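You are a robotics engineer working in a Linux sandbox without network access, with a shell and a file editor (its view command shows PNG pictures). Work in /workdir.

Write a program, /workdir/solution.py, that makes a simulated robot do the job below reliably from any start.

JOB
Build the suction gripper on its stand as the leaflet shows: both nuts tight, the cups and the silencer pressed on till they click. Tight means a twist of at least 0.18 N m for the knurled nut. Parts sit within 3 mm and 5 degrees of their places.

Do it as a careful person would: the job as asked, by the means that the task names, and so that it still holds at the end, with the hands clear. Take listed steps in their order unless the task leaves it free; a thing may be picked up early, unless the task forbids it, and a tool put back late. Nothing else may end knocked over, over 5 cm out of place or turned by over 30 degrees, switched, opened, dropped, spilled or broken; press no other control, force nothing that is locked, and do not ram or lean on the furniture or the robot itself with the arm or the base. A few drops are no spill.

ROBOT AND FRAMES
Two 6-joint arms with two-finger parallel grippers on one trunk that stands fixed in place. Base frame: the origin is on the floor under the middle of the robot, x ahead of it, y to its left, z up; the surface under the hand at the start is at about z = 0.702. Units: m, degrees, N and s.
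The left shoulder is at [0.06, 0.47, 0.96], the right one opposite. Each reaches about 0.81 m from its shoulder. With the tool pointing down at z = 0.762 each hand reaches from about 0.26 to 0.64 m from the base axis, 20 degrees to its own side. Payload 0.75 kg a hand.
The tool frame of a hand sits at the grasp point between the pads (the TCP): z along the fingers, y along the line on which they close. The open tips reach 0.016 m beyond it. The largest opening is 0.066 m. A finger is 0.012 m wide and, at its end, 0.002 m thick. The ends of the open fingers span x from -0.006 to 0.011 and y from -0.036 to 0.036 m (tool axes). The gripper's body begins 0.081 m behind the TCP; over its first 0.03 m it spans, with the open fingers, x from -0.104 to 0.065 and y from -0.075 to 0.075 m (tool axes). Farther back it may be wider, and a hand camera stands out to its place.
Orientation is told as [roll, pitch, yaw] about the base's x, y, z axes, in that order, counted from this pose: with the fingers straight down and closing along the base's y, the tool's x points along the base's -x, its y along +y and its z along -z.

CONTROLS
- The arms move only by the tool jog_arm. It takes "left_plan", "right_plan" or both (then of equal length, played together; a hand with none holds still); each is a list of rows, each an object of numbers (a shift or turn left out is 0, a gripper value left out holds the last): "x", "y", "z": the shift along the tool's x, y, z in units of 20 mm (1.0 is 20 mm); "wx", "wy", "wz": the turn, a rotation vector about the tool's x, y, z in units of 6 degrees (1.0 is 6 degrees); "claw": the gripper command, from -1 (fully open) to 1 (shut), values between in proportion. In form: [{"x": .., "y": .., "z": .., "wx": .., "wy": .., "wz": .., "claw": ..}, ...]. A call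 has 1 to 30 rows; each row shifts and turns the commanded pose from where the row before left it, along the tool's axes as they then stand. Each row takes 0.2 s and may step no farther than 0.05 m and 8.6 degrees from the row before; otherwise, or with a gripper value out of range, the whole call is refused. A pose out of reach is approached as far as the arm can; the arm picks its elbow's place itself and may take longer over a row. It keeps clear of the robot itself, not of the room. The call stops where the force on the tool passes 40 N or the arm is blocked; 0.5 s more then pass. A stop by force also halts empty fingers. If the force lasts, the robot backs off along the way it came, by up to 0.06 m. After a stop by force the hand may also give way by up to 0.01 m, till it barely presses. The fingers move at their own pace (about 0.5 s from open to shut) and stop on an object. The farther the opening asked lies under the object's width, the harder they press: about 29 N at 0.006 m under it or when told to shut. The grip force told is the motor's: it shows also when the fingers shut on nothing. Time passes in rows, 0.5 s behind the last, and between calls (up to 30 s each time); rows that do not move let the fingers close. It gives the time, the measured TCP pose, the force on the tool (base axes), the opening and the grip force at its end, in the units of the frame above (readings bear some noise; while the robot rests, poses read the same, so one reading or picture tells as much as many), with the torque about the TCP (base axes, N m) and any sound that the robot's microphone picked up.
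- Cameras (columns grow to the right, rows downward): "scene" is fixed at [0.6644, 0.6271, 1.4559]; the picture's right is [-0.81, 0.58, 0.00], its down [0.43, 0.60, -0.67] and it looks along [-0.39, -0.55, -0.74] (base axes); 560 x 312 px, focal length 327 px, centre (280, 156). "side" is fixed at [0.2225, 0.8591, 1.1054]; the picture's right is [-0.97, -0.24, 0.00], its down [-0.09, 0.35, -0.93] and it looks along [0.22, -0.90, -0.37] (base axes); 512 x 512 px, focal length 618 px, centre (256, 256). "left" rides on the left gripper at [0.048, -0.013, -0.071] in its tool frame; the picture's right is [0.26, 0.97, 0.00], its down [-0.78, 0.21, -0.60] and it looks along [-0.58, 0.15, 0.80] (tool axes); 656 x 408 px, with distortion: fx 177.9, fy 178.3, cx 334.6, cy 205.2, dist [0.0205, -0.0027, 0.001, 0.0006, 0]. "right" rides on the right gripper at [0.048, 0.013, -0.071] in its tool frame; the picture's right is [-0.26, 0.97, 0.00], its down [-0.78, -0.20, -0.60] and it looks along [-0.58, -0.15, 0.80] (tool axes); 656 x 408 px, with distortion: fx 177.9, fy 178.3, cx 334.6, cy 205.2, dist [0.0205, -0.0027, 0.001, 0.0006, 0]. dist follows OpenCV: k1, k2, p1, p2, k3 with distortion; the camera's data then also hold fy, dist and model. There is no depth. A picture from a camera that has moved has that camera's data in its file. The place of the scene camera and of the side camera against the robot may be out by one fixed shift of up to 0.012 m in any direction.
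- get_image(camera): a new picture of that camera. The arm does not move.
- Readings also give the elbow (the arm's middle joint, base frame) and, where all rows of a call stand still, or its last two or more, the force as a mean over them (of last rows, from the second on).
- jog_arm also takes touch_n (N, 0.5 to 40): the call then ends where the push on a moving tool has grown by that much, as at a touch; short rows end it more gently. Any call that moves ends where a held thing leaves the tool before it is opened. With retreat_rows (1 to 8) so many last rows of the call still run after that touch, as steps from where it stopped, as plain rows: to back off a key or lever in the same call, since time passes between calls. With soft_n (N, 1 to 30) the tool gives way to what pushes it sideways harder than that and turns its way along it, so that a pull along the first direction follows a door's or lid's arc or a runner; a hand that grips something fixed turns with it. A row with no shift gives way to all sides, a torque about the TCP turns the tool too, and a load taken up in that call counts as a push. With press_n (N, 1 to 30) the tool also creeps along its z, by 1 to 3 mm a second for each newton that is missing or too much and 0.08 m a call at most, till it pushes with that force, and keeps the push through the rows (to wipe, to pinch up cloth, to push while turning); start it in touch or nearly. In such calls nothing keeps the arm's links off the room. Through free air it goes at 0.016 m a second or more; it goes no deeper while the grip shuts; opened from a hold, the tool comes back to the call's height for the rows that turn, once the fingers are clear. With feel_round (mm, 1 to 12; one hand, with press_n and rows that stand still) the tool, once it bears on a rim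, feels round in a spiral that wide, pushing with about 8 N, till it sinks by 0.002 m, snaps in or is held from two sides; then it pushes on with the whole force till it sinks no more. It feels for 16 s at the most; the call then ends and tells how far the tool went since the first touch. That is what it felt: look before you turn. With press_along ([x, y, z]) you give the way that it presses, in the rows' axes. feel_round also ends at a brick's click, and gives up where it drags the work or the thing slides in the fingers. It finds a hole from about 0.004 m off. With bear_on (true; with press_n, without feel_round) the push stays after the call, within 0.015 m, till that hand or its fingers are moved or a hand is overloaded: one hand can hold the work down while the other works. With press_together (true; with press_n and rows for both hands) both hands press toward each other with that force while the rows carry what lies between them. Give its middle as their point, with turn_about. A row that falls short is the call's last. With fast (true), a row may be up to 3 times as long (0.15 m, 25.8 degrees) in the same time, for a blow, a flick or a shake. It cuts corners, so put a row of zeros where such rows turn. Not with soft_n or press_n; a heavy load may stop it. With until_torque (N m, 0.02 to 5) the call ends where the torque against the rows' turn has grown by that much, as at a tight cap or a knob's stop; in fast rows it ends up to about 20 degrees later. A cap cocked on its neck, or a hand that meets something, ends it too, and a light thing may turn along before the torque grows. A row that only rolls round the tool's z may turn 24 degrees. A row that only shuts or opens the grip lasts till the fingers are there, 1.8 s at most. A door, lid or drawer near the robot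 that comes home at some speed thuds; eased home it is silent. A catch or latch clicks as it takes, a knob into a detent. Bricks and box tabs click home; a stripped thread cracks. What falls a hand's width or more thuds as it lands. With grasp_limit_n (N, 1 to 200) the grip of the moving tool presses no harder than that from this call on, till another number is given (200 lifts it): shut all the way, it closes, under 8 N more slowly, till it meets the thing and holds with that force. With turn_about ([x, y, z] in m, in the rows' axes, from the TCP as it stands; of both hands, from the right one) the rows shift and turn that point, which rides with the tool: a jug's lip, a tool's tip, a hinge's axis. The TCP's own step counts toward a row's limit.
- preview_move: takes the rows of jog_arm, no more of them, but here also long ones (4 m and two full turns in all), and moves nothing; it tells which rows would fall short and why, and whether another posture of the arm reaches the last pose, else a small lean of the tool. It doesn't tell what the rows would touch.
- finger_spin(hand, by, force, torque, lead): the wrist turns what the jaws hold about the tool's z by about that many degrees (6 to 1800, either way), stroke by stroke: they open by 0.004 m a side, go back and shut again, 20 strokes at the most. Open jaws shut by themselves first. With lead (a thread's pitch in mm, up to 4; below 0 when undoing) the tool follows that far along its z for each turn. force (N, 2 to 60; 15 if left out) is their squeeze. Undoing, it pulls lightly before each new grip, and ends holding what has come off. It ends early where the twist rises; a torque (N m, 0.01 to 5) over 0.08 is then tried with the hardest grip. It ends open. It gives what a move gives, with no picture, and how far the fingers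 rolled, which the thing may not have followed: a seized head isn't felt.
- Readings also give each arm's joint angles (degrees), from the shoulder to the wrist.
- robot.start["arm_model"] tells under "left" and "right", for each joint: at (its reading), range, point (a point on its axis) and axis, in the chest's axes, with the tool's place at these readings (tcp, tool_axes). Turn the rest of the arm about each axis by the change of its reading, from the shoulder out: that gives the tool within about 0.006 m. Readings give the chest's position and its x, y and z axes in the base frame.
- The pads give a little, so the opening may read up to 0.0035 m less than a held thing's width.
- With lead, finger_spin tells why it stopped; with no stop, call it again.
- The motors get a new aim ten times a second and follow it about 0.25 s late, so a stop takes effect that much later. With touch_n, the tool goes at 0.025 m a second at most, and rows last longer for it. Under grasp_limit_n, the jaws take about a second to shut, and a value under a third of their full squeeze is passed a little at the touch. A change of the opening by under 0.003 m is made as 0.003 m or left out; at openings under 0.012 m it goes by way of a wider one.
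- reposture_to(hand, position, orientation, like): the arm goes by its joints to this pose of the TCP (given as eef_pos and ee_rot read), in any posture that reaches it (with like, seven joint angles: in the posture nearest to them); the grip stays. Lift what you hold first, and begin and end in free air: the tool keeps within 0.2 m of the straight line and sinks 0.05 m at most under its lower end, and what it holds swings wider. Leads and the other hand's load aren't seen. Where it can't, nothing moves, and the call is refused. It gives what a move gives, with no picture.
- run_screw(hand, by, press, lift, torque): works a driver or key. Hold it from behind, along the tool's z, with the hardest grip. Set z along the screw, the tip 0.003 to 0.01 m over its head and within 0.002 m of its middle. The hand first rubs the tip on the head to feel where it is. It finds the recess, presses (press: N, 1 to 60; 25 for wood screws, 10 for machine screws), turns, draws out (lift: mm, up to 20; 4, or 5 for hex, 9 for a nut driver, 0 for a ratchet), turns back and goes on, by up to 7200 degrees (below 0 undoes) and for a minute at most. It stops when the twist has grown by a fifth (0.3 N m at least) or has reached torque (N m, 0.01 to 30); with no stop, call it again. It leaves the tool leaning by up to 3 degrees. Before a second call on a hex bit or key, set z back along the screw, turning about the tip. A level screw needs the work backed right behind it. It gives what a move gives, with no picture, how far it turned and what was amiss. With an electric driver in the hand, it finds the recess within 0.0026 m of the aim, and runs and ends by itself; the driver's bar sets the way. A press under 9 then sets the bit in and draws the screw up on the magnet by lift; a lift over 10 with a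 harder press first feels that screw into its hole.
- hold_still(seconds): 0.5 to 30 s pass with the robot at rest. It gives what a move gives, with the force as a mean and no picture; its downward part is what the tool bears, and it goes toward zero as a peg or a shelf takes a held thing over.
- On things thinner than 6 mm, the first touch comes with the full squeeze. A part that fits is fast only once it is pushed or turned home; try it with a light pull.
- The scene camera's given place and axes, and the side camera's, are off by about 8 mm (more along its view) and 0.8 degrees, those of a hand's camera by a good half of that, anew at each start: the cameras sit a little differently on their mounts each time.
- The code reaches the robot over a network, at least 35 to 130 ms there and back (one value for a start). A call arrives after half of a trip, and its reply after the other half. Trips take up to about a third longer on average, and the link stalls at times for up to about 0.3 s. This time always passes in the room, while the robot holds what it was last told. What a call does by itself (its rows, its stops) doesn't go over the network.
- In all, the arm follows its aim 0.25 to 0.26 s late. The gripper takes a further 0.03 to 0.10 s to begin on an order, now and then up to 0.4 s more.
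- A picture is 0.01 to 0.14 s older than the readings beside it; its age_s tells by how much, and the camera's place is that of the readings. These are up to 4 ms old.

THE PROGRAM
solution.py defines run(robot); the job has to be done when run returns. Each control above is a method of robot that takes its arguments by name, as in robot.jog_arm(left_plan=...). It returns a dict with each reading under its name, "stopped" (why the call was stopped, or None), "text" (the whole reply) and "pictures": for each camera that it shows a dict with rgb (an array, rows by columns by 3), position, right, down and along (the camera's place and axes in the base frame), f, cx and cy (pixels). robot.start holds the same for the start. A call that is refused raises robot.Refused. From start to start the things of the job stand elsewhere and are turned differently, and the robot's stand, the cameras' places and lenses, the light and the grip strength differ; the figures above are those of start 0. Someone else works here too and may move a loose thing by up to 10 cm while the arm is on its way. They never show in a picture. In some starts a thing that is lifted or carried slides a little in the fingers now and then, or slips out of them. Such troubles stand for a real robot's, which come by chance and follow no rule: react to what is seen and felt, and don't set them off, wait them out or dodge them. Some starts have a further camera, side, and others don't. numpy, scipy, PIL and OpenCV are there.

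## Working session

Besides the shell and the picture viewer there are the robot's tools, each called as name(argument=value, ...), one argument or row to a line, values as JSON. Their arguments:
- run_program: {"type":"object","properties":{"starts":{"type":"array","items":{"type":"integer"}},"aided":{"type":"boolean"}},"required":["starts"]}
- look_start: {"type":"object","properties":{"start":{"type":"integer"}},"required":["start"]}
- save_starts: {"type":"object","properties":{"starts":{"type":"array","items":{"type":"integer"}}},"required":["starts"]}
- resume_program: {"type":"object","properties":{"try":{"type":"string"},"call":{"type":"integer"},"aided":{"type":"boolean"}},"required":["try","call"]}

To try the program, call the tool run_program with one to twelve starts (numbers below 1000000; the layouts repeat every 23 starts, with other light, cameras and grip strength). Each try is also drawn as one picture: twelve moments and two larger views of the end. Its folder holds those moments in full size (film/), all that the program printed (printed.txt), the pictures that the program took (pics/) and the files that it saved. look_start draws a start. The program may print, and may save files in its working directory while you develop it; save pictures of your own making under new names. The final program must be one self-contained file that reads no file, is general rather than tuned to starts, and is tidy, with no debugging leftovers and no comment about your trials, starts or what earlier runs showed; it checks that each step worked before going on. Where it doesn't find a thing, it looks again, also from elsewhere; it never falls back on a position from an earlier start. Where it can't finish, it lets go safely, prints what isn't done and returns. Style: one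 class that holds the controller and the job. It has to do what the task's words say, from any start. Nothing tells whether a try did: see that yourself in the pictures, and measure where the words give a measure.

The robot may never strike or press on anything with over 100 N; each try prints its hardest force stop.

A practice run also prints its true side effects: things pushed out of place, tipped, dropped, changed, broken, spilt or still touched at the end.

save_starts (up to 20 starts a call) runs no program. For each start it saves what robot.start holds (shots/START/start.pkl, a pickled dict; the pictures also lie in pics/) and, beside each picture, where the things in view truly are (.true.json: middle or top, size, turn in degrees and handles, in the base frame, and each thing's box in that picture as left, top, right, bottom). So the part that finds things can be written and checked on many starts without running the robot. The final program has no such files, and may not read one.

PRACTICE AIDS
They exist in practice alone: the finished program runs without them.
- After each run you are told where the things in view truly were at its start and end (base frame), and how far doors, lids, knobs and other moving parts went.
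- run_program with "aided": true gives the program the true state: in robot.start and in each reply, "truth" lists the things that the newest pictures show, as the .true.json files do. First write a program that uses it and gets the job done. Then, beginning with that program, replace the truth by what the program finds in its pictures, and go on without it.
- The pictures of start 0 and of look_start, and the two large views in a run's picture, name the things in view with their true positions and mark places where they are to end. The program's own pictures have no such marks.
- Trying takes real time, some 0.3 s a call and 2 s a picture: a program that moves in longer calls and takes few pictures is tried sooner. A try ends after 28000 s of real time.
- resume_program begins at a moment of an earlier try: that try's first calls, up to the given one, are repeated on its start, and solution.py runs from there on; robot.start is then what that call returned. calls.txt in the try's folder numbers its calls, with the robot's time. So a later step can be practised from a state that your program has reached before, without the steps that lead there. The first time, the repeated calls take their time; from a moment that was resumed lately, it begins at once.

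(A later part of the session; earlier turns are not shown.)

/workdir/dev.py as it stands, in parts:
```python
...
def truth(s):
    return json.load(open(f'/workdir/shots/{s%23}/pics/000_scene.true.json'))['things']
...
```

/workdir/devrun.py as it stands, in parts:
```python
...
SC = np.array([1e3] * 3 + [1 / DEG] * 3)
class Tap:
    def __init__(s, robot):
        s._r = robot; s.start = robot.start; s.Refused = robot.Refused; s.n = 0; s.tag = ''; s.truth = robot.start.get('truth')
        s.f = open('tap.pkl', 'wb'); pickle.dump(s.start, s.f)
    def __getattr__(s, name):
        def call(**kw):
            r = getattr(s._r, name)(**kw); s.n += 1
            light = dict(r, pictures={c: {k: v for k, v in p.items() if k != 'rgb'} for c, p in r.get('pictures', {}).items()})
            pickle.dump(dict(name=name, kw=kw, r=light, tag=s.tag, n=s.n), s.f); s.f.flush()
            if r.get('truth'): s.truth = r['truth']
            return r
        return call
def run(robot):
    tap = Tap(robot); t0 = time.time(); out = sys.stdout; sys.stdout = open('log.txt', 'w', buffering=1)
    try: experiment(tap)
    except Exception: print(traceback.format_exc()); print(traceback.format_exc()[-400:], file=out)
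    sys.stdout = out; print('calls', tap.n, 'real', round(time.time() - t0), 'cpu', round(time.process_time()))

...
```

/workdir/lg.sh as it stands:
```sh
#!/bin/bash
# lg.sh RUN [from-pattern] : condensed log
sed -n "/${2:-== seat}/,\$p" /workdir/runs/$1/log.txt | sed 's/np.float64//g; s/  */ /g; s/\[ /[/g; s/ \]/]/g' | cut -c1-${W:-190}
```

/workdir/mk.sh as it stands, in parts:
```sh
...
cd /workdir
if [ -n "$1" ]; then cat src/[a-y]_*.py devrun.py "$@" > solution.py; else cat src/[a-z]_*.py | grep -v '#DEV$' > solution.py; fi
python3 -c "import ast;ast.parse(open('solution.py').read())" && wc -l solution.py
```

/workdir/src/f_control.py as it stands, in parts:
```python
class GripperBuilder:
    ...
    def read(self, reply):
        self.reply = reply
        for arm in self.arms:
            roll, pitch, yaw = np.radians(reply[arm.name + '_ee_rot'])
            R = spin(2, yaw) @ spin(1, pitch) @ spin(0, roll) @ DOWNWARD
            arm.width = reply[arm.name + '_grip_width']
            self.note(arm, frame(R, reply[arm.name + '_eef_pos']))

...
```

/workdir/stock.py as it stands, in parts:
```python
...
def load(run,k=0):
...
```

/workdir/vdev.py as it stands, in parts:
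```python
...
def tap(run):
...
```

```bash
cd /workdir
python3 - <<'E'
p='devrun.py'; s=open(p).read()
s=s.replace("class Tap:\n","LIMIT = 1500\nclass Overtime(BaseException): pass\nclass Tap:\n")
s=s.replace("s.n = 0; s.tag = '';","s.n = 0; s.t0 = time.time(); s.tag = '';")
s=s.replace("        def call(**kw):\n","        def call(**kw):\n            if time.time() - s.t0 > LIMIT: raise Overtime()\n")
s=s.replace("    except Exception: print(traceback.format_exc()); print(traceback.format_exc()[-400:], file=out)","    except BaseException: print(traceback.format_exc()); print(traceback.format_exc()[-90:], file=out)")
open(p,'w').write(s)
E
W=170 ./lg.sh 017_start3 | grep -v '^ \(stand\|keeper\|manifold\|stem\|spacer\|orange\) [0-9]' | grep -v '^ #\|route.*\] [0-9.]* .*seat$\|hint'
```

```text
== seat 0 manifold call 106 t 226 cpu 70
 route orange [516.45 -60.5 721.49] 10.1 right beta 90 h 17 (array([343.19, -126.14, 712.5]), array([0.5 , -0.87, 0.]))
 shut orange miss [-0.92 -0.68 0.03 0.32 -0.31 0.02] w 16.1 5.5
 route orange held 6.9 right beta 45 h 18 (array([343.02, -126.14, 712.5]), array([0.5 , -0.87, 0.]))
 put orange [0.81 -0.07 0.74 0.08 -0.12 -0.1]
 stand BAD 0.65/74 q0.20 [-0.5 0.2 0.6 -0.2 0. -0.1]
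 stand BAD 0.66/50 q0.09 [-0.7 -0.4 0.5 -0.1 0. -0.1]
 shut manifold miss [0.06 0.81 -0.49 -0.29 0.04 -0.08] w 55.8 30.9
 route manifold held 1.7 left beta 32 h 12 seat
 hover [0.38 0.2 20.81 0.23 -0.35 0.29]
 RUB manifold 0 landed [0.5 0.37 -4.7 -0.35 -0.78 0.39] pushed [0.45 0.38 -7.46 -0.58 -1.14 0.31] [-0.1, -2.0, -1.9] []
 manifold BAD 0.12/23 q-1.45 [0. -0. -0.3 -0.5 -0.1 0.]
 hover [4.03 2.15 18.4 0.37 -1.35 1.69]
 RUB manifold 1 landed [1.38 0.42 -5.98 0.38 0.15 -0.01] pushed [1.24 0.76 -12.74 0.49 0.4 0.03] [-8.1, 4.8, -2.7] []
 home [1.51 0.36 0.67 0.5 0.58 -0.18] [-15.0, 13.7, 3.3] []
 stand BAD 0.77/17 q0.50 [0.6 -0.1 0.1 -0. -0.1 -0.1]
 CHECK manifold q 0.87 [0.15 -0.08 0.45 0.26 0.32 0.]
== seat 1 stem call 161 t 342 cpu 76
 shut stem miss [-0.22 1.41 -0.48 -0.38 -0.25 0.12] w 10.5 30.8
 route stem held 1.1 left beta 19 h 46 seat
 hover [-0.07 2.11 23.94 -0.58 -0.23 0.52]
 RUB stem 0 landed [2.2 -1.44 -4.46 -0.36 -0.01 -0.27] pushed [0.54 0.48 -14.17 0.16 0.46 -0.27] [-5.5, 3.9, 1.2] []
 home [1.22 -0.1 -0.49 0.08 0.26 -0.24] [-0.9, -0.5, 3.9] []
 CHECK stem q 0.63 [-0.02 -0. 1.57 -0.38 -0.44 -0.]
== seat 2 stem call 189 t 381 cpu 78
 shut stem miss [-0.16 -0.63 -0.61 0.09 -0.14 0.02] w 10.5 30.8
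 stem BAD 0.08/8 q-5.66 [-0.1 -0.4 -0.1 -2.8 0.9 0.]
 stem BAD 0.26/27 q-0.15 [1.9 1.2 -1.3 -4.7 -2. 0.3]
 stem BAD 0.27/30 q-0.01 [2. 3. -2.4 -5.5 -2.2 0.4]
 route stem held 1.0 left beta 19 h 72 seat
 hover [-0.27 3.52 18.92 -0.08 -0.56 0.27]
 RUB stem 0 landed [1.01 -0.47 -4.25 -1.02 -0.86 -0.1] pushed [2.72 -1.88 -6.91 -1.61 -1.38 -0.1] [1.0, -2.0, 1.7] []
 hover [-0.27 -1.69 23.62 0.11 -0.85 -0.21]
 RUB stem 1 landed [3. -1. -2.4 0.29 -1.29 0.55] pushed [3.06 -0.63 -5.48 0.41 -1.57 0.55] [0.6, 0.0, 1.3] []
 home [3.49 -1.72 0.83 0.25 -1.84 0.38] [1.8, -0.8, 2.0] []
 CHECK stem q 0.68 [0.01 -0.22 1.19 -0.62 -0.47 -0.]
== seat 3 stem call 224 t 427 cpu 81
 shut stem miss [0.47 0.41 -0.16 -0.14 -0.12 -0.] w 10.5 30.8
 route stem held 1.3 left beta 19 h 47 seat
 keeper BAD 0.95/19 q0.79 [0.1 -0. 0. 0. -0. 0.]
 hover [-1.72 3.93 20.38 -1.06 0.05 0.33]
 RUB stem 0 landed [2.21 -1.1 -1.6 -1.13 0.61 -0.09] pushed [0.43 -0.56 -7.66 -1. 1. -0.08] [-2.8, 1.8, 1.2] []
 home [0.27 -0.5 -0.46 -1.14 0.82 0.04] [-0.6, 0.7, 3.7] []
 keeper BAD 1.00/13 q0.66 [-0.1 0.1 -0.2 0. -0. -0.]
 CHECK stem q 0.71 [-0.3 0.26 0.63 -0.14 0.36 0.]
== seat 4 stem call 252 t 464 cpu 82
 shut stem miss [0.09 0.36 -0.92 -0.01 -0.18 -0.01] w 10.5 30.7
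 route stem held 1.2 left beta 18 h 47 seat
 hover [-0.21 3.55 20.7 -0.04 1.07 0.4]
 RUB stem 0 landed [-0.68 0.21 -2.72 -0.74 0.6 -0.38] pushed [-0.71 0.72 -7.31 -0.53 0.64 -0.41] [-0.7, 1.2, 1.4] []
 home [-0.5 0.56 0.2 -0.5 0.42 -0.59] [0.3, -0.8, 1.3] []
 CHECK stem q 0.70 [0.05 0.02 0.27 -0.27 -0.1 0.]
== seat 5 stem call 278 t 500 cpu 84
 shut stem miss [2.06 1.99 1.77 -0.31 -0.16 0.62] w 10.5 31.1
 route stem held 1.8 left beta 26 h 50 seat
 hover [1.27 2.97 20.57 -1.08 0.27 0.32]
 RUB stem 0 landed [-0.31 1.55 -6.05 -1.53 0.53 -0.1] pushed [-0.03 1.15 -7.65 -1.71 0.44 -0.] [1.7, -1.0, 0.8] []
 hover [-1.12 -0.79 20.54 0.03 -1.13 -0.2]
 RUB stem 1 landed [1.45 0.04 -9.18 0.32 -1.17 0.68] pushed [1.8 -0.48 -14.67 0.4 -1.33 0.67] [-1.7, 1.7, 2.9] []
 home [2.59 -1.37 0.93 0.22 -1.42 0.67] [-9.5, 9.7, 5.9] []
 CHECK stem q 0.70 [-0.04 0.43 0.68 -0.13 0.06 0.]
== seat 6 stem call 315 t 549 cpu 86
 shut stem miss [-0.24 0.18 -0.4 0.12 -0.39 -0.02] w 10.5 31.0
 route stem held 1.5 left beta 26 h 47 seat
 hover [2.68 0.06 22.53 -1.39 -0.57 0.49]
 RUB stem 0 landed [2.41 -1.71 -6.11 -1.84 -0.42 0.52] pushed [3.01 -3.23 -6.23 -2.25 -0.74 0.66] [-1.5, 1.1, 1.9] []
 hover [-1.09 3.47 20.99 2.63 1.55 0.74]
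 RUB stem 1 landed [4.61 -4.19 5.91 -1.11 -1.35 0.29] pushed [6.5 -6.66 7.6 -1.76 -1.85 0.4] [1.2, -0.5, 2.0] []
 hover [0.99 -1.28 21.57 -0.57 -1.12 -0.11]
 RUB stem 2 landed [4.12 -5.47 -1.79 -1.02 -1.2 0.4] pushed [4.28 -5.81 -8.16 -0.74 -0.86 0.6] [-5.7, 6.7, 2.7] []
 home [8.1 -10.17 8.32 -1.26 -1.4 0.56] [-8.2, 8.5, 7.9] []
 home [10.73 -13.18 7.01 -1.53 -1.53 0.66] [-9.4, 9.5, 8.9] []
 home [12.6 -15.44 6.31 -1.66 -1.5 0.81] [-10.3, 12.3, 11.3] []
 stem BAD 0.38/32 q-0.41 [0.3 -0.1 0.2 0.7 0.5 0.]
 CHECK stem q 0.71 [-0.21 -0.14 1.03 -0.5 -0.21 0.]
== seat 7 spacer call 360 t 610 cpu 87
 shut spacer miss [0.6 -0.05 -0.26 -0.03 -0.03 0.17] w 15.8 31.4
 route spacer held 1.0 left beta 9 h 9 seat
 hover [0.26 0.08 36.44 -0.87 0.22 0.35]
 RUB spacer 0 landed [1.64 -0.14 -3.41 -0.92 0.23 0.24] pushed [0.78 -1.02 -8.1 -1.19 0.32 0.3] [0.7, -0.3, 2.8] []
 home [0.99 -1.46 -0.85 -1.18 0.33 0.39] [1.6, -1.6, 1.2] []
 spacer BAD 0.86/12 q0.53 [-0. 0.1 -0. 0.1 -0. 0.]
 spacer BAD 0.90/9 q0.62 [0.1 -0.1 -0.2 -0.2 -0.1 0.]
 CHECK spacer q 0.35 [-0.31 -0.3 -0.54 -0.5 0.04 0.]
== seat 8 spacer call 387 t 644 cpu 88
 route spacer [502.63 350.37 731.98] 7.8 left beta 0 h 9 (array([371.03, 80. , 702.]), array([0., 0., 1.]))
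 shut spacer miss [-1.32 0.73 -0.42 -0.04 -0.38 -0.26] w 15.8 31.4
 route spacer held 6.8 left beta -3 h 9 (array([371.03, 80. , 702.]), array([0., 0., 1.]))
 put spacer [2.35 1.58 -0.53 0.32 -0.62 -0.1]
 seek spacer stage 0 [373.31 81.54 708.47]
 manifold BAD 1.00/16 q0.64 [-0. 0. 0. 0.1 -0. -0.1]
 closer q 0.03 m 8 [295.64 153.42 763.41] tilt 92
 found spacer [373.95 81.38 708.98] axis [0. -0. 1.] q 0.99
 shut spacer miss [-0.31 0.26 -0.1 -0.01 -0.45 -0.05] w 16.4 31.2
 route spacer held 1.1 right beta 18 h 8 seat
 hover [0.04 1.02 34.76 -0.64 -0.75 0.]
 RUB spacer 0 landed [1.84 3.94 -2.08 -0.25 -0.97 0.09] pushed [3.31 5.28 -2.05 0.03 -1.41 -0.] [-0.6, -0.8, 3.4] []
 hover [-1.89 -1.92 35.05 0.39 0.42 -0.35]
 RUB spacer 1 landed [2.42 0.47 -3.05 1.16 -0.44 0.1] pushed [3. 1. -4.74 1.31 -0.59 0.04] [0.5, 0.8, -0.1] []
 hover [-0.82 -0.51 36.11 -0.69 -0.36 -0.13]
 RUB spacer 2 landed [1.49 4.51 -2.08 0.16 -1.11 0.08] pushed [3.1 6.75 -1.62 0.71 -1.56 0.06] [-1.3, -0.5, 4.7] []
 hover [0.56 -0.47 36.91 -0.05 -0.13 -0.18]
 RUB spacer 3 landed [1.47 0.51 0.3 1.54 -1.44 0.14] pushed [0.98 0.69 -0.55 1.6 -1.23 0.21] [-1.0, 1.1, 1.7] []
 hover [-1.25 0.33 35.31 -0.29 0.08 0.35]
 RUB spacer 4 landed [1.95 1.57 -2.3 0.19 -0.6 -0.1] pushed [2.31 1.8 -3.12 0.54 -0.83 -0.21] [2.5, 1.5, 6.9] []
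 hover [-0.57 -1.22 37.22 -0.33 0.33 -0.36]
 RUB spacer 5 landed [4.57 3.38 -1.65 0.86 -0.98 0.27] pushed [6.02 4.22 -1.93 1.14 -1.4 0.28] [-0.1, 0.4, 5.4] []
 SETBACK a part did not go in []
 route spacer held 1.4 right beta 18 h 7 seat
 hover [0.93 -0.19 36.04 -0.09 -0.4 -0.26]
 RUB spacer 0 landed [0.19 0.51 -2.21 0.51 -0.27 -0.06] pushed [1.4 0.92 -4.87 0.56 -0.47 -0.21] [1.2, 0.7, 1.4] []
 hover [1.7 1.41 37.46 -0.29 -0.93 0.09]
 RUB spacer 1 landed [0.93 1.76 -3.53 -0.08 -0.46 0.26] pushed [0.23 0.69 -8.86 -0.17 -0.51 0.08] [1.6, 0.3, 1.8] []
 home [-0.28 1.31 -0.47 0.1 -0.78 0.28] [2.1, 0.5, 1.9] []
 spacer BAD 0.58/22 q0.45 [-0. -0.2 -0.1 -0.2 0. -0.]
 CHECK spacer q 0.62 [-0.29 0.14 -0.47 0.16 -0.09 -0.]
== seat 9 keeper call 507 t 822 cpu 105
 manifold BAD 1.00/12 q0.72 [-0.5 -0. -0.6 0. 0.1 0.]
 shut keeper miss [0.51 -2.44 0.32 0.19 0.04 0.2] w 55.8 30.6
 route keeper held 2.2 right beta 33 h 4 seat
 hover [-4.3 -1.4 41.35 0.82 -0.31 -0.66]
 RUB keeper 0 landed [-1.3 0.39 -8.19 -0.36 0.3 -0.2] pushed [-1.71 -0.65 -15.61 -0.74 0.48 -0.25] [-4.6, -4.3, 1.8] []
 home [-1. -1.13 0.02 -0.89 0.49 -0.55] [-1.9, -2.2, 2.3] []
 CHECK keeper q 0.53 [-0.15 -0.34 -0.04 0.02 -0.14 -0.04]
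== end call 536 t 862 cpu 106
```

```bash
cd /workdir; for s in 14 10; do echo; echo START $s; W=170 ./lg.sh 017_start$s | grep -v '^ \(stand\|keeper\|manifold\|stem\|spacer\|orange\|red\) [0-9]' | grep -v '^ #\|route.*\] [0-9.]* .*seat$\|hint' | head -62 | tail -n +$([ $s = 14 ] && echo 1 || echo 1); done
```

```text
START 14
== seat 0 manifold call 117 t 248 cpu 93
 route red [477.28 -261.44 727.26] 5.0 right beta 0 h 17 (array([371.91, -180. , 702.]), array([0., 0., 1.]))
 shut red miss [-0.56 -0.05 -0.18 -0.14 0.03 0.16] w 23.3 5.4
 route red held 4.5 right beta -3 h 18 (array([371.73, -180. , 702.]), array([0., 0., 1.]))
 put red [1.83 0.52 -0.18 0.23 -0.09 0.15]
 route nut [540.75 -330.71 718.5] 6.9 right beta 0 h 8 (array([331.66, -160. , 702.]), array([0., 0., 1.]))
 nut 0.92/108 q0.78 [-0.5 -1.6 0.2 -1.5 5.7 0.]
 nut 0.90/106 q0.74 [0.4 0.1 -0.8 2.6 -1.6 0.]
 shut nut miss [0.03 -0.17 0.96 0.12 0.11 0.31] w 24.5 32.3
 nut 0.77/80 q0.68 [0.3 -0.5 0. -0.9 -0.3 0.]
 route nut held 5.6 right beta -0 h 9 (array([331.56, -160. , 702.]), array([0., 0., 1.]))
 nut 0.83/87 q0.70 [0.3 -0.2 0.8 -0. 0.2 -0.]
 manifold BAD 0.94/16 q0.58 [0.4 -1.2 -0.8 -0.1 0.1 -0.2]
 put nut [1.86 0.03 -0.75 -0.14 -0.36 -0.14]
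 route manifold [473.98 27.72 729.05] 8.3 left beta 20 h 13 (array([391.57, 0. , 701.5]), array([0., 0., 1.]))
 shut manifold miss [0.15 0.88 -0.12 0.27 -0.15 0.4] w 55.9 32.1
 route manifold held 6.8 left beta 18 h 12 (array([391.5, 0. , 701.5]), array([0., 0., 1.]))
 put manifold [0.36 -0.66 1.02 0.01 -0. 0.32]
 shut manifold miss [-1.36 -1.65 -0.77 0.1 0.31 -0.02] w 55.9 32.0
 route manifold held 1.0 right beta 9 h 12 seat
 hover [-0.5 1.61 20.5 -0.4 -0.14 0.33]
 RUB manifold 0 landed [-0.07 0.71 -2.33 -1.09 -0.22 0.11] pushed [-0.01 0.9 -6.14 -0.99 -0.42 0.23] [-1.2, -0.7, -3.7] []
 home [0.2 0.86 1.17 -1.01 -0.33 0.19] [-8.3, -5.0, 2.0] []
 CHECK manifold q 0.95 [-0.02 0.29 1.2 0. 0.03 0.3]
== seat 1 stem call 205 t 380 cpu 107
 route stem [461.33 184.79 746.08] 15.0 left beta 60 h 26 (array([468.52, 0. , 711.]), array([-1., 0., 0.]))
 route stem [411.39 180.65 745.88] 15.0 left beta 60 h 26 (array([468.52, 0. , 711.]), array([-1., 0., 0.]))
 route stem [362.15 176.3 744.8] 17.1 left beta 50 h 26 (array([468.52, 0. , 711.]), array([-1., 0., 0.]))
 route stem [465.87 137.06 747.08] 20.0 left beta -40 h 48 (array([451.52, 243. , 711.]), array([0., 1., 0.]))
 shut stem miss [-0.06 -0.6 -0.27 -0.09 -0.13 0.18] w 10.4 32.1
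 route stem held 1.2 right beta 26 h 48 seat
 hover [-0.71 1.09 23.1 -0.72 0.15 0.15]
 RUB stem 0 landed [0.72 2.35 -3.21 -0.41 -0.2 0.47] pushed [0.03 2.24 -10.15 -0.57 -0.08 0.62] [-1.7, -1.8, 1.3] []
 home [1.01 2.45 -0.15 -0.38 -0.39 0.76] [-1.8, -2.7, 3.9] []
 CHECK stem q 0.79 [-0.02 0.08 0.35 0.26 0.21 0.]
== seat 2 stem call 230 t 419 cpu 115
 shut stem miss [-1.54 1.08 -0.28 -0.03 -0.46 -0.18] w 10.6 31.9
 route stem held 1.4 right beta 31 h 46 seat
 hover [-0.28 -1.16 21.62 -0.97 -1.18 -0.21]
 RUB stem 0 landed [0.78 -0.67 -5.48 -1.19 -1.45 0.24] pushed [0.48 -0.74 -13.01 -1.2 -1.51 0.13] [-0.8, -1.6, 1.8] []
 home [1.29 -0.68 -0.35 -1.28 -1.86 0.11] [-4.1, -2.8, 6.3] []
 CHECK stem q 0.61 [-0.23 0.1 0.18 0.18 0.41 0.]
== seat 3 stem call 258 t 453 cpu 118
 route stem [461.33 184.79 746.08] 15.0 left beta 60 h 26 (array([468.48, 0. , 711.]), array([-1., 0., 0.]))
 route stem [411.39 180.65 745.88] 15.0 left beta 60 h 26 (array([468.48, 0. , 711.]), array([-1., 0., 0.]))
 route stem [465.87 137.06 747.08] 14.9 left beta -40 h 26 (array([468.48, 0. , 711.]), array([-1., 0., 0.]))
 shut stem miss [-0.92 0.42 -0.55 -0.1 -0.48 0.29] w 10.6 32.4
 route stem held 2.8 right beta -33 h 48 seat
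 hover [-2.1 0.93 22.51 -0.06 0.23 -0.1]
 RUB stem 0 landed [-2.36 1.68 -4.66 0.06 -0.15 0.12] pushed [-2.2 1.56 -9.2 0.27 -0.08 -0.04] [-1.4, -0.1, 2.0] []
 home [-2. 1.48 -1.34 0.29 0.14 -0.27] [-4.0, -1.9, 3.1] []
 keeper BAD 0.94/16 q1.06 [-0. 0.1 -0.1 0. -0. -0.]
 CHECK stem q 0.71 [-0.36 0.44 1.09 0.56 0.21 0.]
== seat 4 stem call 284 t 494 cpu 127
 route stem [461.33 184.79 746.08] 16.4 left beta -40 h 48 (array([488.38, 20. , 711.]), array([-1., 0., 0.]))
 route stem [411.39 180.65 745.88] 16.4 left beta -40 h 48 (array([488.38, 20. , 711.]), array([-1., 0., 0.]))
 route stem [465.87 137.06 747.08] 16.5 left beta -40 h 48 (array([488.38, 20. , 711.]), array([-1., 0., 0.]))
 route stem [411.39 180.65 745.88] 16.4 left beta -40 h 48 (array([488.38, 20. , 711.]), array([-1., 0., 0.]))
 shut stem miss [0.63 -0.08 -0.37 0.15 0.17 0.46] w 10.6 31.9
 route stem held 14.2 left beta -33 h 48 (array([488.39, 20. , 711.]), array([-1., 0., 0.]))
 stem BAD 0.79/19 q0.55 [0.1 0. -0.2 0. 1.5 0.2]
 put stem [0.6 -2.6 1.43 0.01 -0.25 -0.49]

START 10
== seat 0 manifold call 105 t 235 cpu 70
 route red [473.28 -149.72 728.54] 5.2 right beta 0 h 17 (array([309.45, -120. , 702.]), array([0., 0., 1.]))
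 shut red miss [-0.47 0.56 0.11 -0.23 0.13 0.07] w 23.8 4.3
 route red held 4.6 right beta 1 h 18 (array([309.4, -120. , 702.]), array([0., 0., 1.]))
 put red [1.64 0.6 -0.14 -0.05 -0.19 0.22]
 seek orange stage 0 [431.47 -164.89 723.55]
 keeper BAD 0.91/10 q0.69 [0.5 -0.1 -0.4 -0. -0.1 0.]
 found orange [430.86 -165.12 722.42] axis [-0.49 -0.87 0.06] q 0.74
 closer q 0.41 m 116 [400.14 -253.2 715.67] tilt 89
 closer q 0.44 m 152 [400.11 -253.11 715.14] tilt 89
 closer q 0.04 m 7 [400.94 -311.01 716.09] tilt 95
 route orange [430.86 -165.12 722.42] 7.8 right beta -90 h 17 (array([341.28, -226.14, 712.5]), array([0.5 , -0.87, 0.]))
 manifold BAD 1.00/9 q0.86 [0. -0.1 -0.1 -0. 0. -0.]
 manifold BAD 1.00/10 q0.89 [0.4 -0.3 -0.4 -0. 0. -0.1]
 shut orange miss [0.25 0.86 -0.45 -0.09 0.08 0.05] w 16.7 4.8
 route orange held 6.8 right beta -45 h 16 (array([341.27, -226.14, 712.5]), array([0.5 , -0.87, 0.]))
 put orange [-2.18 0.77 -0.6 -0.23 0.44 0.15]
 route manifold [406.52 122.16 729.65] 6.6 left beta 0 h 13 (array([289.23, 60. , 701.5]), array([0., 0., 1.]))
 shut manifold miss [-0.68 0.36 0.89 -0.04 -0.03 -0.12] w 55.9 26.0
 route manifold held 5.7 left beta -0 h 15 (array([289.26, 60. , 701.5]), array([0., 0., 1.]))
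 put manifold [1.01 -0.57 1.11 0.22 -0.28 -0.12]
 SETBACK the arm was stopped on its way ['stops so far: 1, the hardest at 40 N', 'stopped in row 2 (right hand): the force on the tool passed its limit at 40 N (the readi
 manifold BAD 1.00/231 q1.10 [0. 5. -0.1 0.1 -0. -1.2]
 shut manifold miss [-0.53 0.56 0.05 -0.16 0.11 -0.04] w 55.9 26.0
 route manifold held 1.7 right beta 19 h 13 seat
 hover [-0.28 2.28 21.61 -0.62 -0.84 0.23]
 RUB manifold 0 landed [0.15 0.61 -1.84 -0.62 -0.53 -0.13] pushed [0.24 0.6 -6.21 -0.55 -0.44 -0.34] [-2.9, -3.3, -2.1] ['stops so far: 1, the hardest at 40 N']
 home [0.41 0.3 1.63 -0.59 -0.37 -0.57] [-5.6, -6.4, 3.3] ['stops so far: 1, the hardest at 40 N']
 CHECK manifold q 0.99 [0.1 -0.16 1.38 -0.27 -0.08 -0.46]
== seat 1 stem call 229 t 439 cpu 97
 shut stem miss [-0.17 0.32 -0.43 0.11 0.24 0.11] w 10.5 26.2
 route stem held 1.3 left beta 26 h 46 seat
 hover [1.26 2.08 21.87 0.18 0.57 0.19]
 RUB stem 0 landed [1.29 0.62 0.14 -1.12 0.17 -0.09] pushed [2.35 0.19 -0.43 -1.27 -0.1 -0.04] [-4.3, 5.9, 9.1] ['stops so far: 1, the hardest at 40 N']
 hover [-0.85 1.06 21.27 0.97 0.83 -0.11]
 RUB stem 1 landed [0.29 -1.44 -4.94 0.7 0.5 0.32] pushed [-0.17 -0.71 -12.26 1.04 0.45 0.17] [-1.8, 1.0, 1.1] ['stops so far: 1, the hardest at 40 N']
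 home [0.7 -1.43 -0.14 0.89 0.17 0.03] [-1.9, 3.1, 5.5] ['stops so far: 1, the hardest at 40 N']
 CHECK stem q 0.67 [0.06 0.15 0.48 -0. -0.15 -0.]
== seat 2 stem call 263 t 488 cpu 100
 shut stem miss [-1.57 -0.47 0.4 0.07 -0.1 0.07] w 10.8 25.6
 route stem held 1.2 left beta 18 h 47 seat
 hover [-0.64 2.23 22.18 0.86 0.76 -0.12]
 RUB stem 0 landed [-1.05 0.69 -4.54 0.07 0.22 -0.16] pushed [-1.27 0.96 -9.84 0.14 0.15 -0.33] [1.5, -0.8, 0.3] ['stops so far: 1, the hardest at 40 N']
 home [-1.12 1.13 -0.01 -0. 0. -0.42] [-0.2, 0.9, 5.2] ['stops so far: 1, the hardest at 40 N']
 CHECK stem q 0.75 [0.07 -0.03 0.8 -0.45 -0.3 -0.]
== seat 3 stem call 291 t 525 cpu 102
 shut stem miss [-0.58 0.21 -0.13 -0.17 0.09 0.33] w 10.8 25.8
 route stem held inf left beta 25 h 47 seat
 SETBACK there is no place for the part as it is held ['stops so far: 1, the hardest at 40 N']
 route stem held inf left beta 25 h 47 seat
 route stem held inf left beta 25 h 47 seat
 route stem held inf left beta 25 h 47 seat
 route stem held inf left beta 25 h 47 seat
 route stem held inf left beta 25 h 47 seat
 route stem held inf left beta 25 h 47 seat
 route stem held inf left beta 25 h 47 seat
 route stem held inf left beta 25 h 47 seat
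 route stem held inf left beta 25 h 47 seat
 route stem held inf left beta 25 h 47 seat
 route stem held inf left beta 25 h 47 seat
 route stem held inf left beta 25 h 47 seat
 route stem held inf left beta 25 h 47 seat
```

```bash
cd /workdir; python3 - <<'E'
from vdev import *
d=pickle.load(open('loc.pkl','rb')); print(type(d), len(d)); k=list(d)[0] if isinstance(d,dict) else 0; print(k, str(d[k])[:600])
t=truth(17); print(len(t)); print(t[0]); print(t[11])
st,L=tap('017_start3')
print([x['name'] for x in st['truth']][-6:])
E
grep -n 'stopped on its way' runs/017_start10/log.txt | head -3; grep -B12 -A3 -m1 'stopped on its way' runs/017_start10/log.txt | cut -c1-400
```

```text
<class 'list'> 96
0 {'s': 0, 'h': 'left', 'q': array([ 0.56,  0.4 ,  1.71, -0.14,  1.27, -0.52]), 'A': array([[-0.4 ,  0.91, -0.12,  0.4 ],
       [ 0.88,  0.42,  0.24,  0.29],
       [ 0.27, -0.01, -0.96,  0.87],
       [ 0.  ,  0.  ,  0.  ,  1.  ]]), 'true': array([[-0.5 ,  0.85, -0.18,  0.4 ],
       [ 0.82,  0.53,  0.21,  0.29],
       [ 0.28, -0.04, -0.96,  0.87],
       [ 0.  ,  0.  ,  0.  ,  1.  ]]), 'share': np.float64(1.0), 'count': 270, 'cov': array([[ 0.,  0.,  0., -0.,  0., -0.],
       [ 0.,  0.,  0., -0.,  0., -0.],
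       [ 0.,  0.,  0., -0.,  0., -0.],
       [-0., -0., -0.,  0., -0.,  0.],
      
16
{'name': 'gripper manifold', 'centre': [0.438, 0.297, 0.729], 'size': [0.25, 0.056, 0.054], 'yaw': -8.0, 'tilt': 0, 'foot_top_z': [0.702, 0.755], 'box': [180, 193, 292, 254]}
{'name': 'green suction cup', 'centre': [0.356, -0.24, 0.713], 'size': [0.024, 0.024, 0.032], 'yaw': -158.0, 'tilt': 87, 'foot_top_z': [0.698, 0.728], 'box': [331, 114, 340, 125]}
['green suction cup', 'green suction cup', 'red suction cup', 'red suction cup', 'orange suction cup', 'orange suction cup']
308:  SETBACK the arm was stopped on its way ['stops so far: 1, the hardest at 40 N', 'stopped in row 2 (right hand): the force on the tool passed its limit at 40 N (the readings are from after the stop); the commanded pose is now the measured one']
      manifold 1.00/218 q1.11 [ 1.3  0.2 -0.5 -0.1  0.2 -0.1]
      stand 0.92/195 q0.79 [ 0.3  0.2 -0.1  0.1 -0.  -0. ]
      manifold 1.00/218 q1.11 [ 0.  0. -0. -0.  0. -0.]
  route manifold [291.08  39.34 729.15] 2.0 right beta -10 h 13 seat
     #196 right [286.19  31.55 762.4 ]
      manifold 1.00/230 q1.12 [ 1.   0.7 -0.5 -0.3 -0.1 -0.1]
      stand 0.82/94 q0.80 [ 0.3  0.8 -0.1  0.  -0.2  0.2]
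      manifold 1.00/230 q1.12 [ 0.1 -0.   0.  -0.2  0.  -0.1]
     #198 right [296.65  35.58 744.52]
      manifold 1.00/224 q1.08 [ 0.1 -0.1  0.3 -0.1  0.  -0. ]
      stand 0.72/68 q0.59 [-0.2 -0.2 -0.1  0.  -0.2 -0. ]
      manifold 1.00/224 q1.08 [ 0.  -0.   0.1 -0.1  0.   0. ]
  SETBACK the arm was stopped on its way ['stops so far: 1, the hardest at 40 N', 'stopped in row 2 (right hand): the force on the tool passed its limit at 40 N (the readings are from after the stop); the commanded pose is now the measured one']
  route manifold [291.59  39.39 729.25] 2.5 right beta -20 h 13 seat
     #207 right [281.63  19.03 742.59]
      manifold BAD 1.00/231 q1.10 [ 0.   5.  -0.1  0.1 -0.  -1.2]
```

```bash
cd /workdir; W=150 ./lg.sh 017_start14 '== seat 4' | grep 'route\|shut\|put\|found\|SETB' | sed -n '8,40p'; W=150 ./lg.sh 017_start10 '== seat 3' | grep 'route\|shut\|put\|found\|SETB' | head -7
```

```text
 route stem [461.33 184.79 746.08] 14.6 left beta 60 h 26 (array([423.41, 78.5 , 711.]), array([-0.87, -0.5 , 0.]))
 route stem [451.99 17.71 712.25] 6.0 right beta 50 h 48 seat
 route stem [465.87 137.06 747.08] 14.7 left beta 50 h 26 (array([423.41, 78.5 , 711.]), array([-0.87, -0.5 , 0.]))
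 found stem [451.68 11.5 711.16] axis [-0.99 0.09 -0.1] q 0.78
 route stem [451.68 11.5 711.16] 12.7 left beta -75 h 26 (array([371.45, 77. , 711.]), array([-0., -1., 0.]))
 shut stem miss [0.57 0.22 -0.17 0.07 0.26 0.3] w 16.6 32.5
 route stem held 12.7 left beta -44 h 24 (array([483.48, 38.5 , 711.]), array([-0.87, -0.5 , 0.]))
 put stem [0.76 -1.81 1.57 -0.17 -0.5 -0.09]
 route stem [461.33 184.79 746.08] 18.9 left beta -40 h 48 (array([431.43, 263. , 711.]), array([0., 1., 0.]))
 route stem [452.16 18.25 712.33] 5.6 right beta 60 h 48 seat
 route stem [465.87 137.06 747.08] 18.9 left beta -40 h 48 (array([431.43, 263. , 711.]), array([0., 1., 0.]))
 found stem [451.64 17.12 711.13] axis [-0.86 -0.5 -0.1] q 0.77
 route stem [451.64 17.12 711.13] 12.7 left beta -90 h 26 (array([371.5, 77. , 711.]), array([-0., -1., 0.]))
 shut stem miss [0.43 1.24 -0.2 -0.38 0.05 0.12] w 16.6 32.0
 route stem held 10.1 left beta -45 h 26 (array([371.49, 77. , 711.]), array([-0., -1., 0.]))
 put stem [0.91 -0.05 1.22 0.05 -0.03 0.32]
 route stem [461.33 184.79 746.08] 22.0 left beta -40 h 48 (array([451.49, 243. , 711.]), array([0., 1., 0.]))
 route stem [372.61 39.95 712.17] 5.2 right beta 50 h 48 seat
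 route stem [465.87 137.06 747.08] 22.0 left beta -40 h 48 (array([451.49, 243. , 711.]), array([0., 1., 0.]))
 found stem [374.23 38.93 710.82] axis [-0.02 -1. -0.09] q 0.75
 route stem [374.23 38.93 710.82] 11.6 left beta -90 h 26 (array([371.6, 77. , 711.]), array([-0., -1., 0.]))
 shut stem miss [-0.06 0.79 -0.02 -0.21 0.02 -0.12] w 16.3 31.7
 route stem held 10.0 left beta 135 h 27 (array([371.6, 77. , 711.]), array([-0., -1., 0.]))
 put stem [-1.55 -0.37 0.49 0.12 0.03 -0.13]
 route stem [461.33 184.79 746.08] 22.0 left beta -40 h 48 (array([471.6, 243. , 711.]), array([0., 1., 0.]))
 route stem [369.96 39.63 711.4] 5.8 right beta 50 h 26 seat
 route stem [465.87 137.06 747.08] 22.0 left beta -40 h 48 (array([471.6, 243. , 711.]), array([0., 1., 0.]))
 found stem [370.55 37.72 710.3] axis [0. -1. -0.08] q 0.76
 route stem [370.55 37.72 710.3] 11.7 left beta -90 h 26 (array([371.59, 77. , 711.]), array([-0., -1., 0.]))
 shut stem miss [-0.09 -0.15 0.15 0.01 -0.23 -0.35] w 16.4 31.6
 route stem held 10.2 left beta 135 h 27 (array([371.61, 77. , 711.]), array([-0., -1., 0.]))
 put stem [1.65 -1.52 0.59 -0.4 -0.08 0.38]
 route stem [461.33 184.79 746.08] 15.0 left beta 60 h 26 (array([463.65, 78.5 , 711.]), array([-0.87, -0.5 , 0.]))
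 route stem [385.45 250.36 745.62] 3.4 left beta 30 h 48 seat
 route stem [331.91 295.03 745.52] 3.4 left beta 30 h 48 seat
 route stem [336.2 246.98 745.5] 3.5 left beta 30 h 48 seat
 route stem [436.02 253.79 745.27] 3.4 left beta 30 h 48 seat
 route stem [385.45 250.36 745.62] 3.4 left beta 30 h 48 seat
 shut stem miss [-0.58 0.21 -0.13 -0.17 0.09 0.33] w 10.8 25.8
 route stem held inf left beta 25 h 47 seat
```

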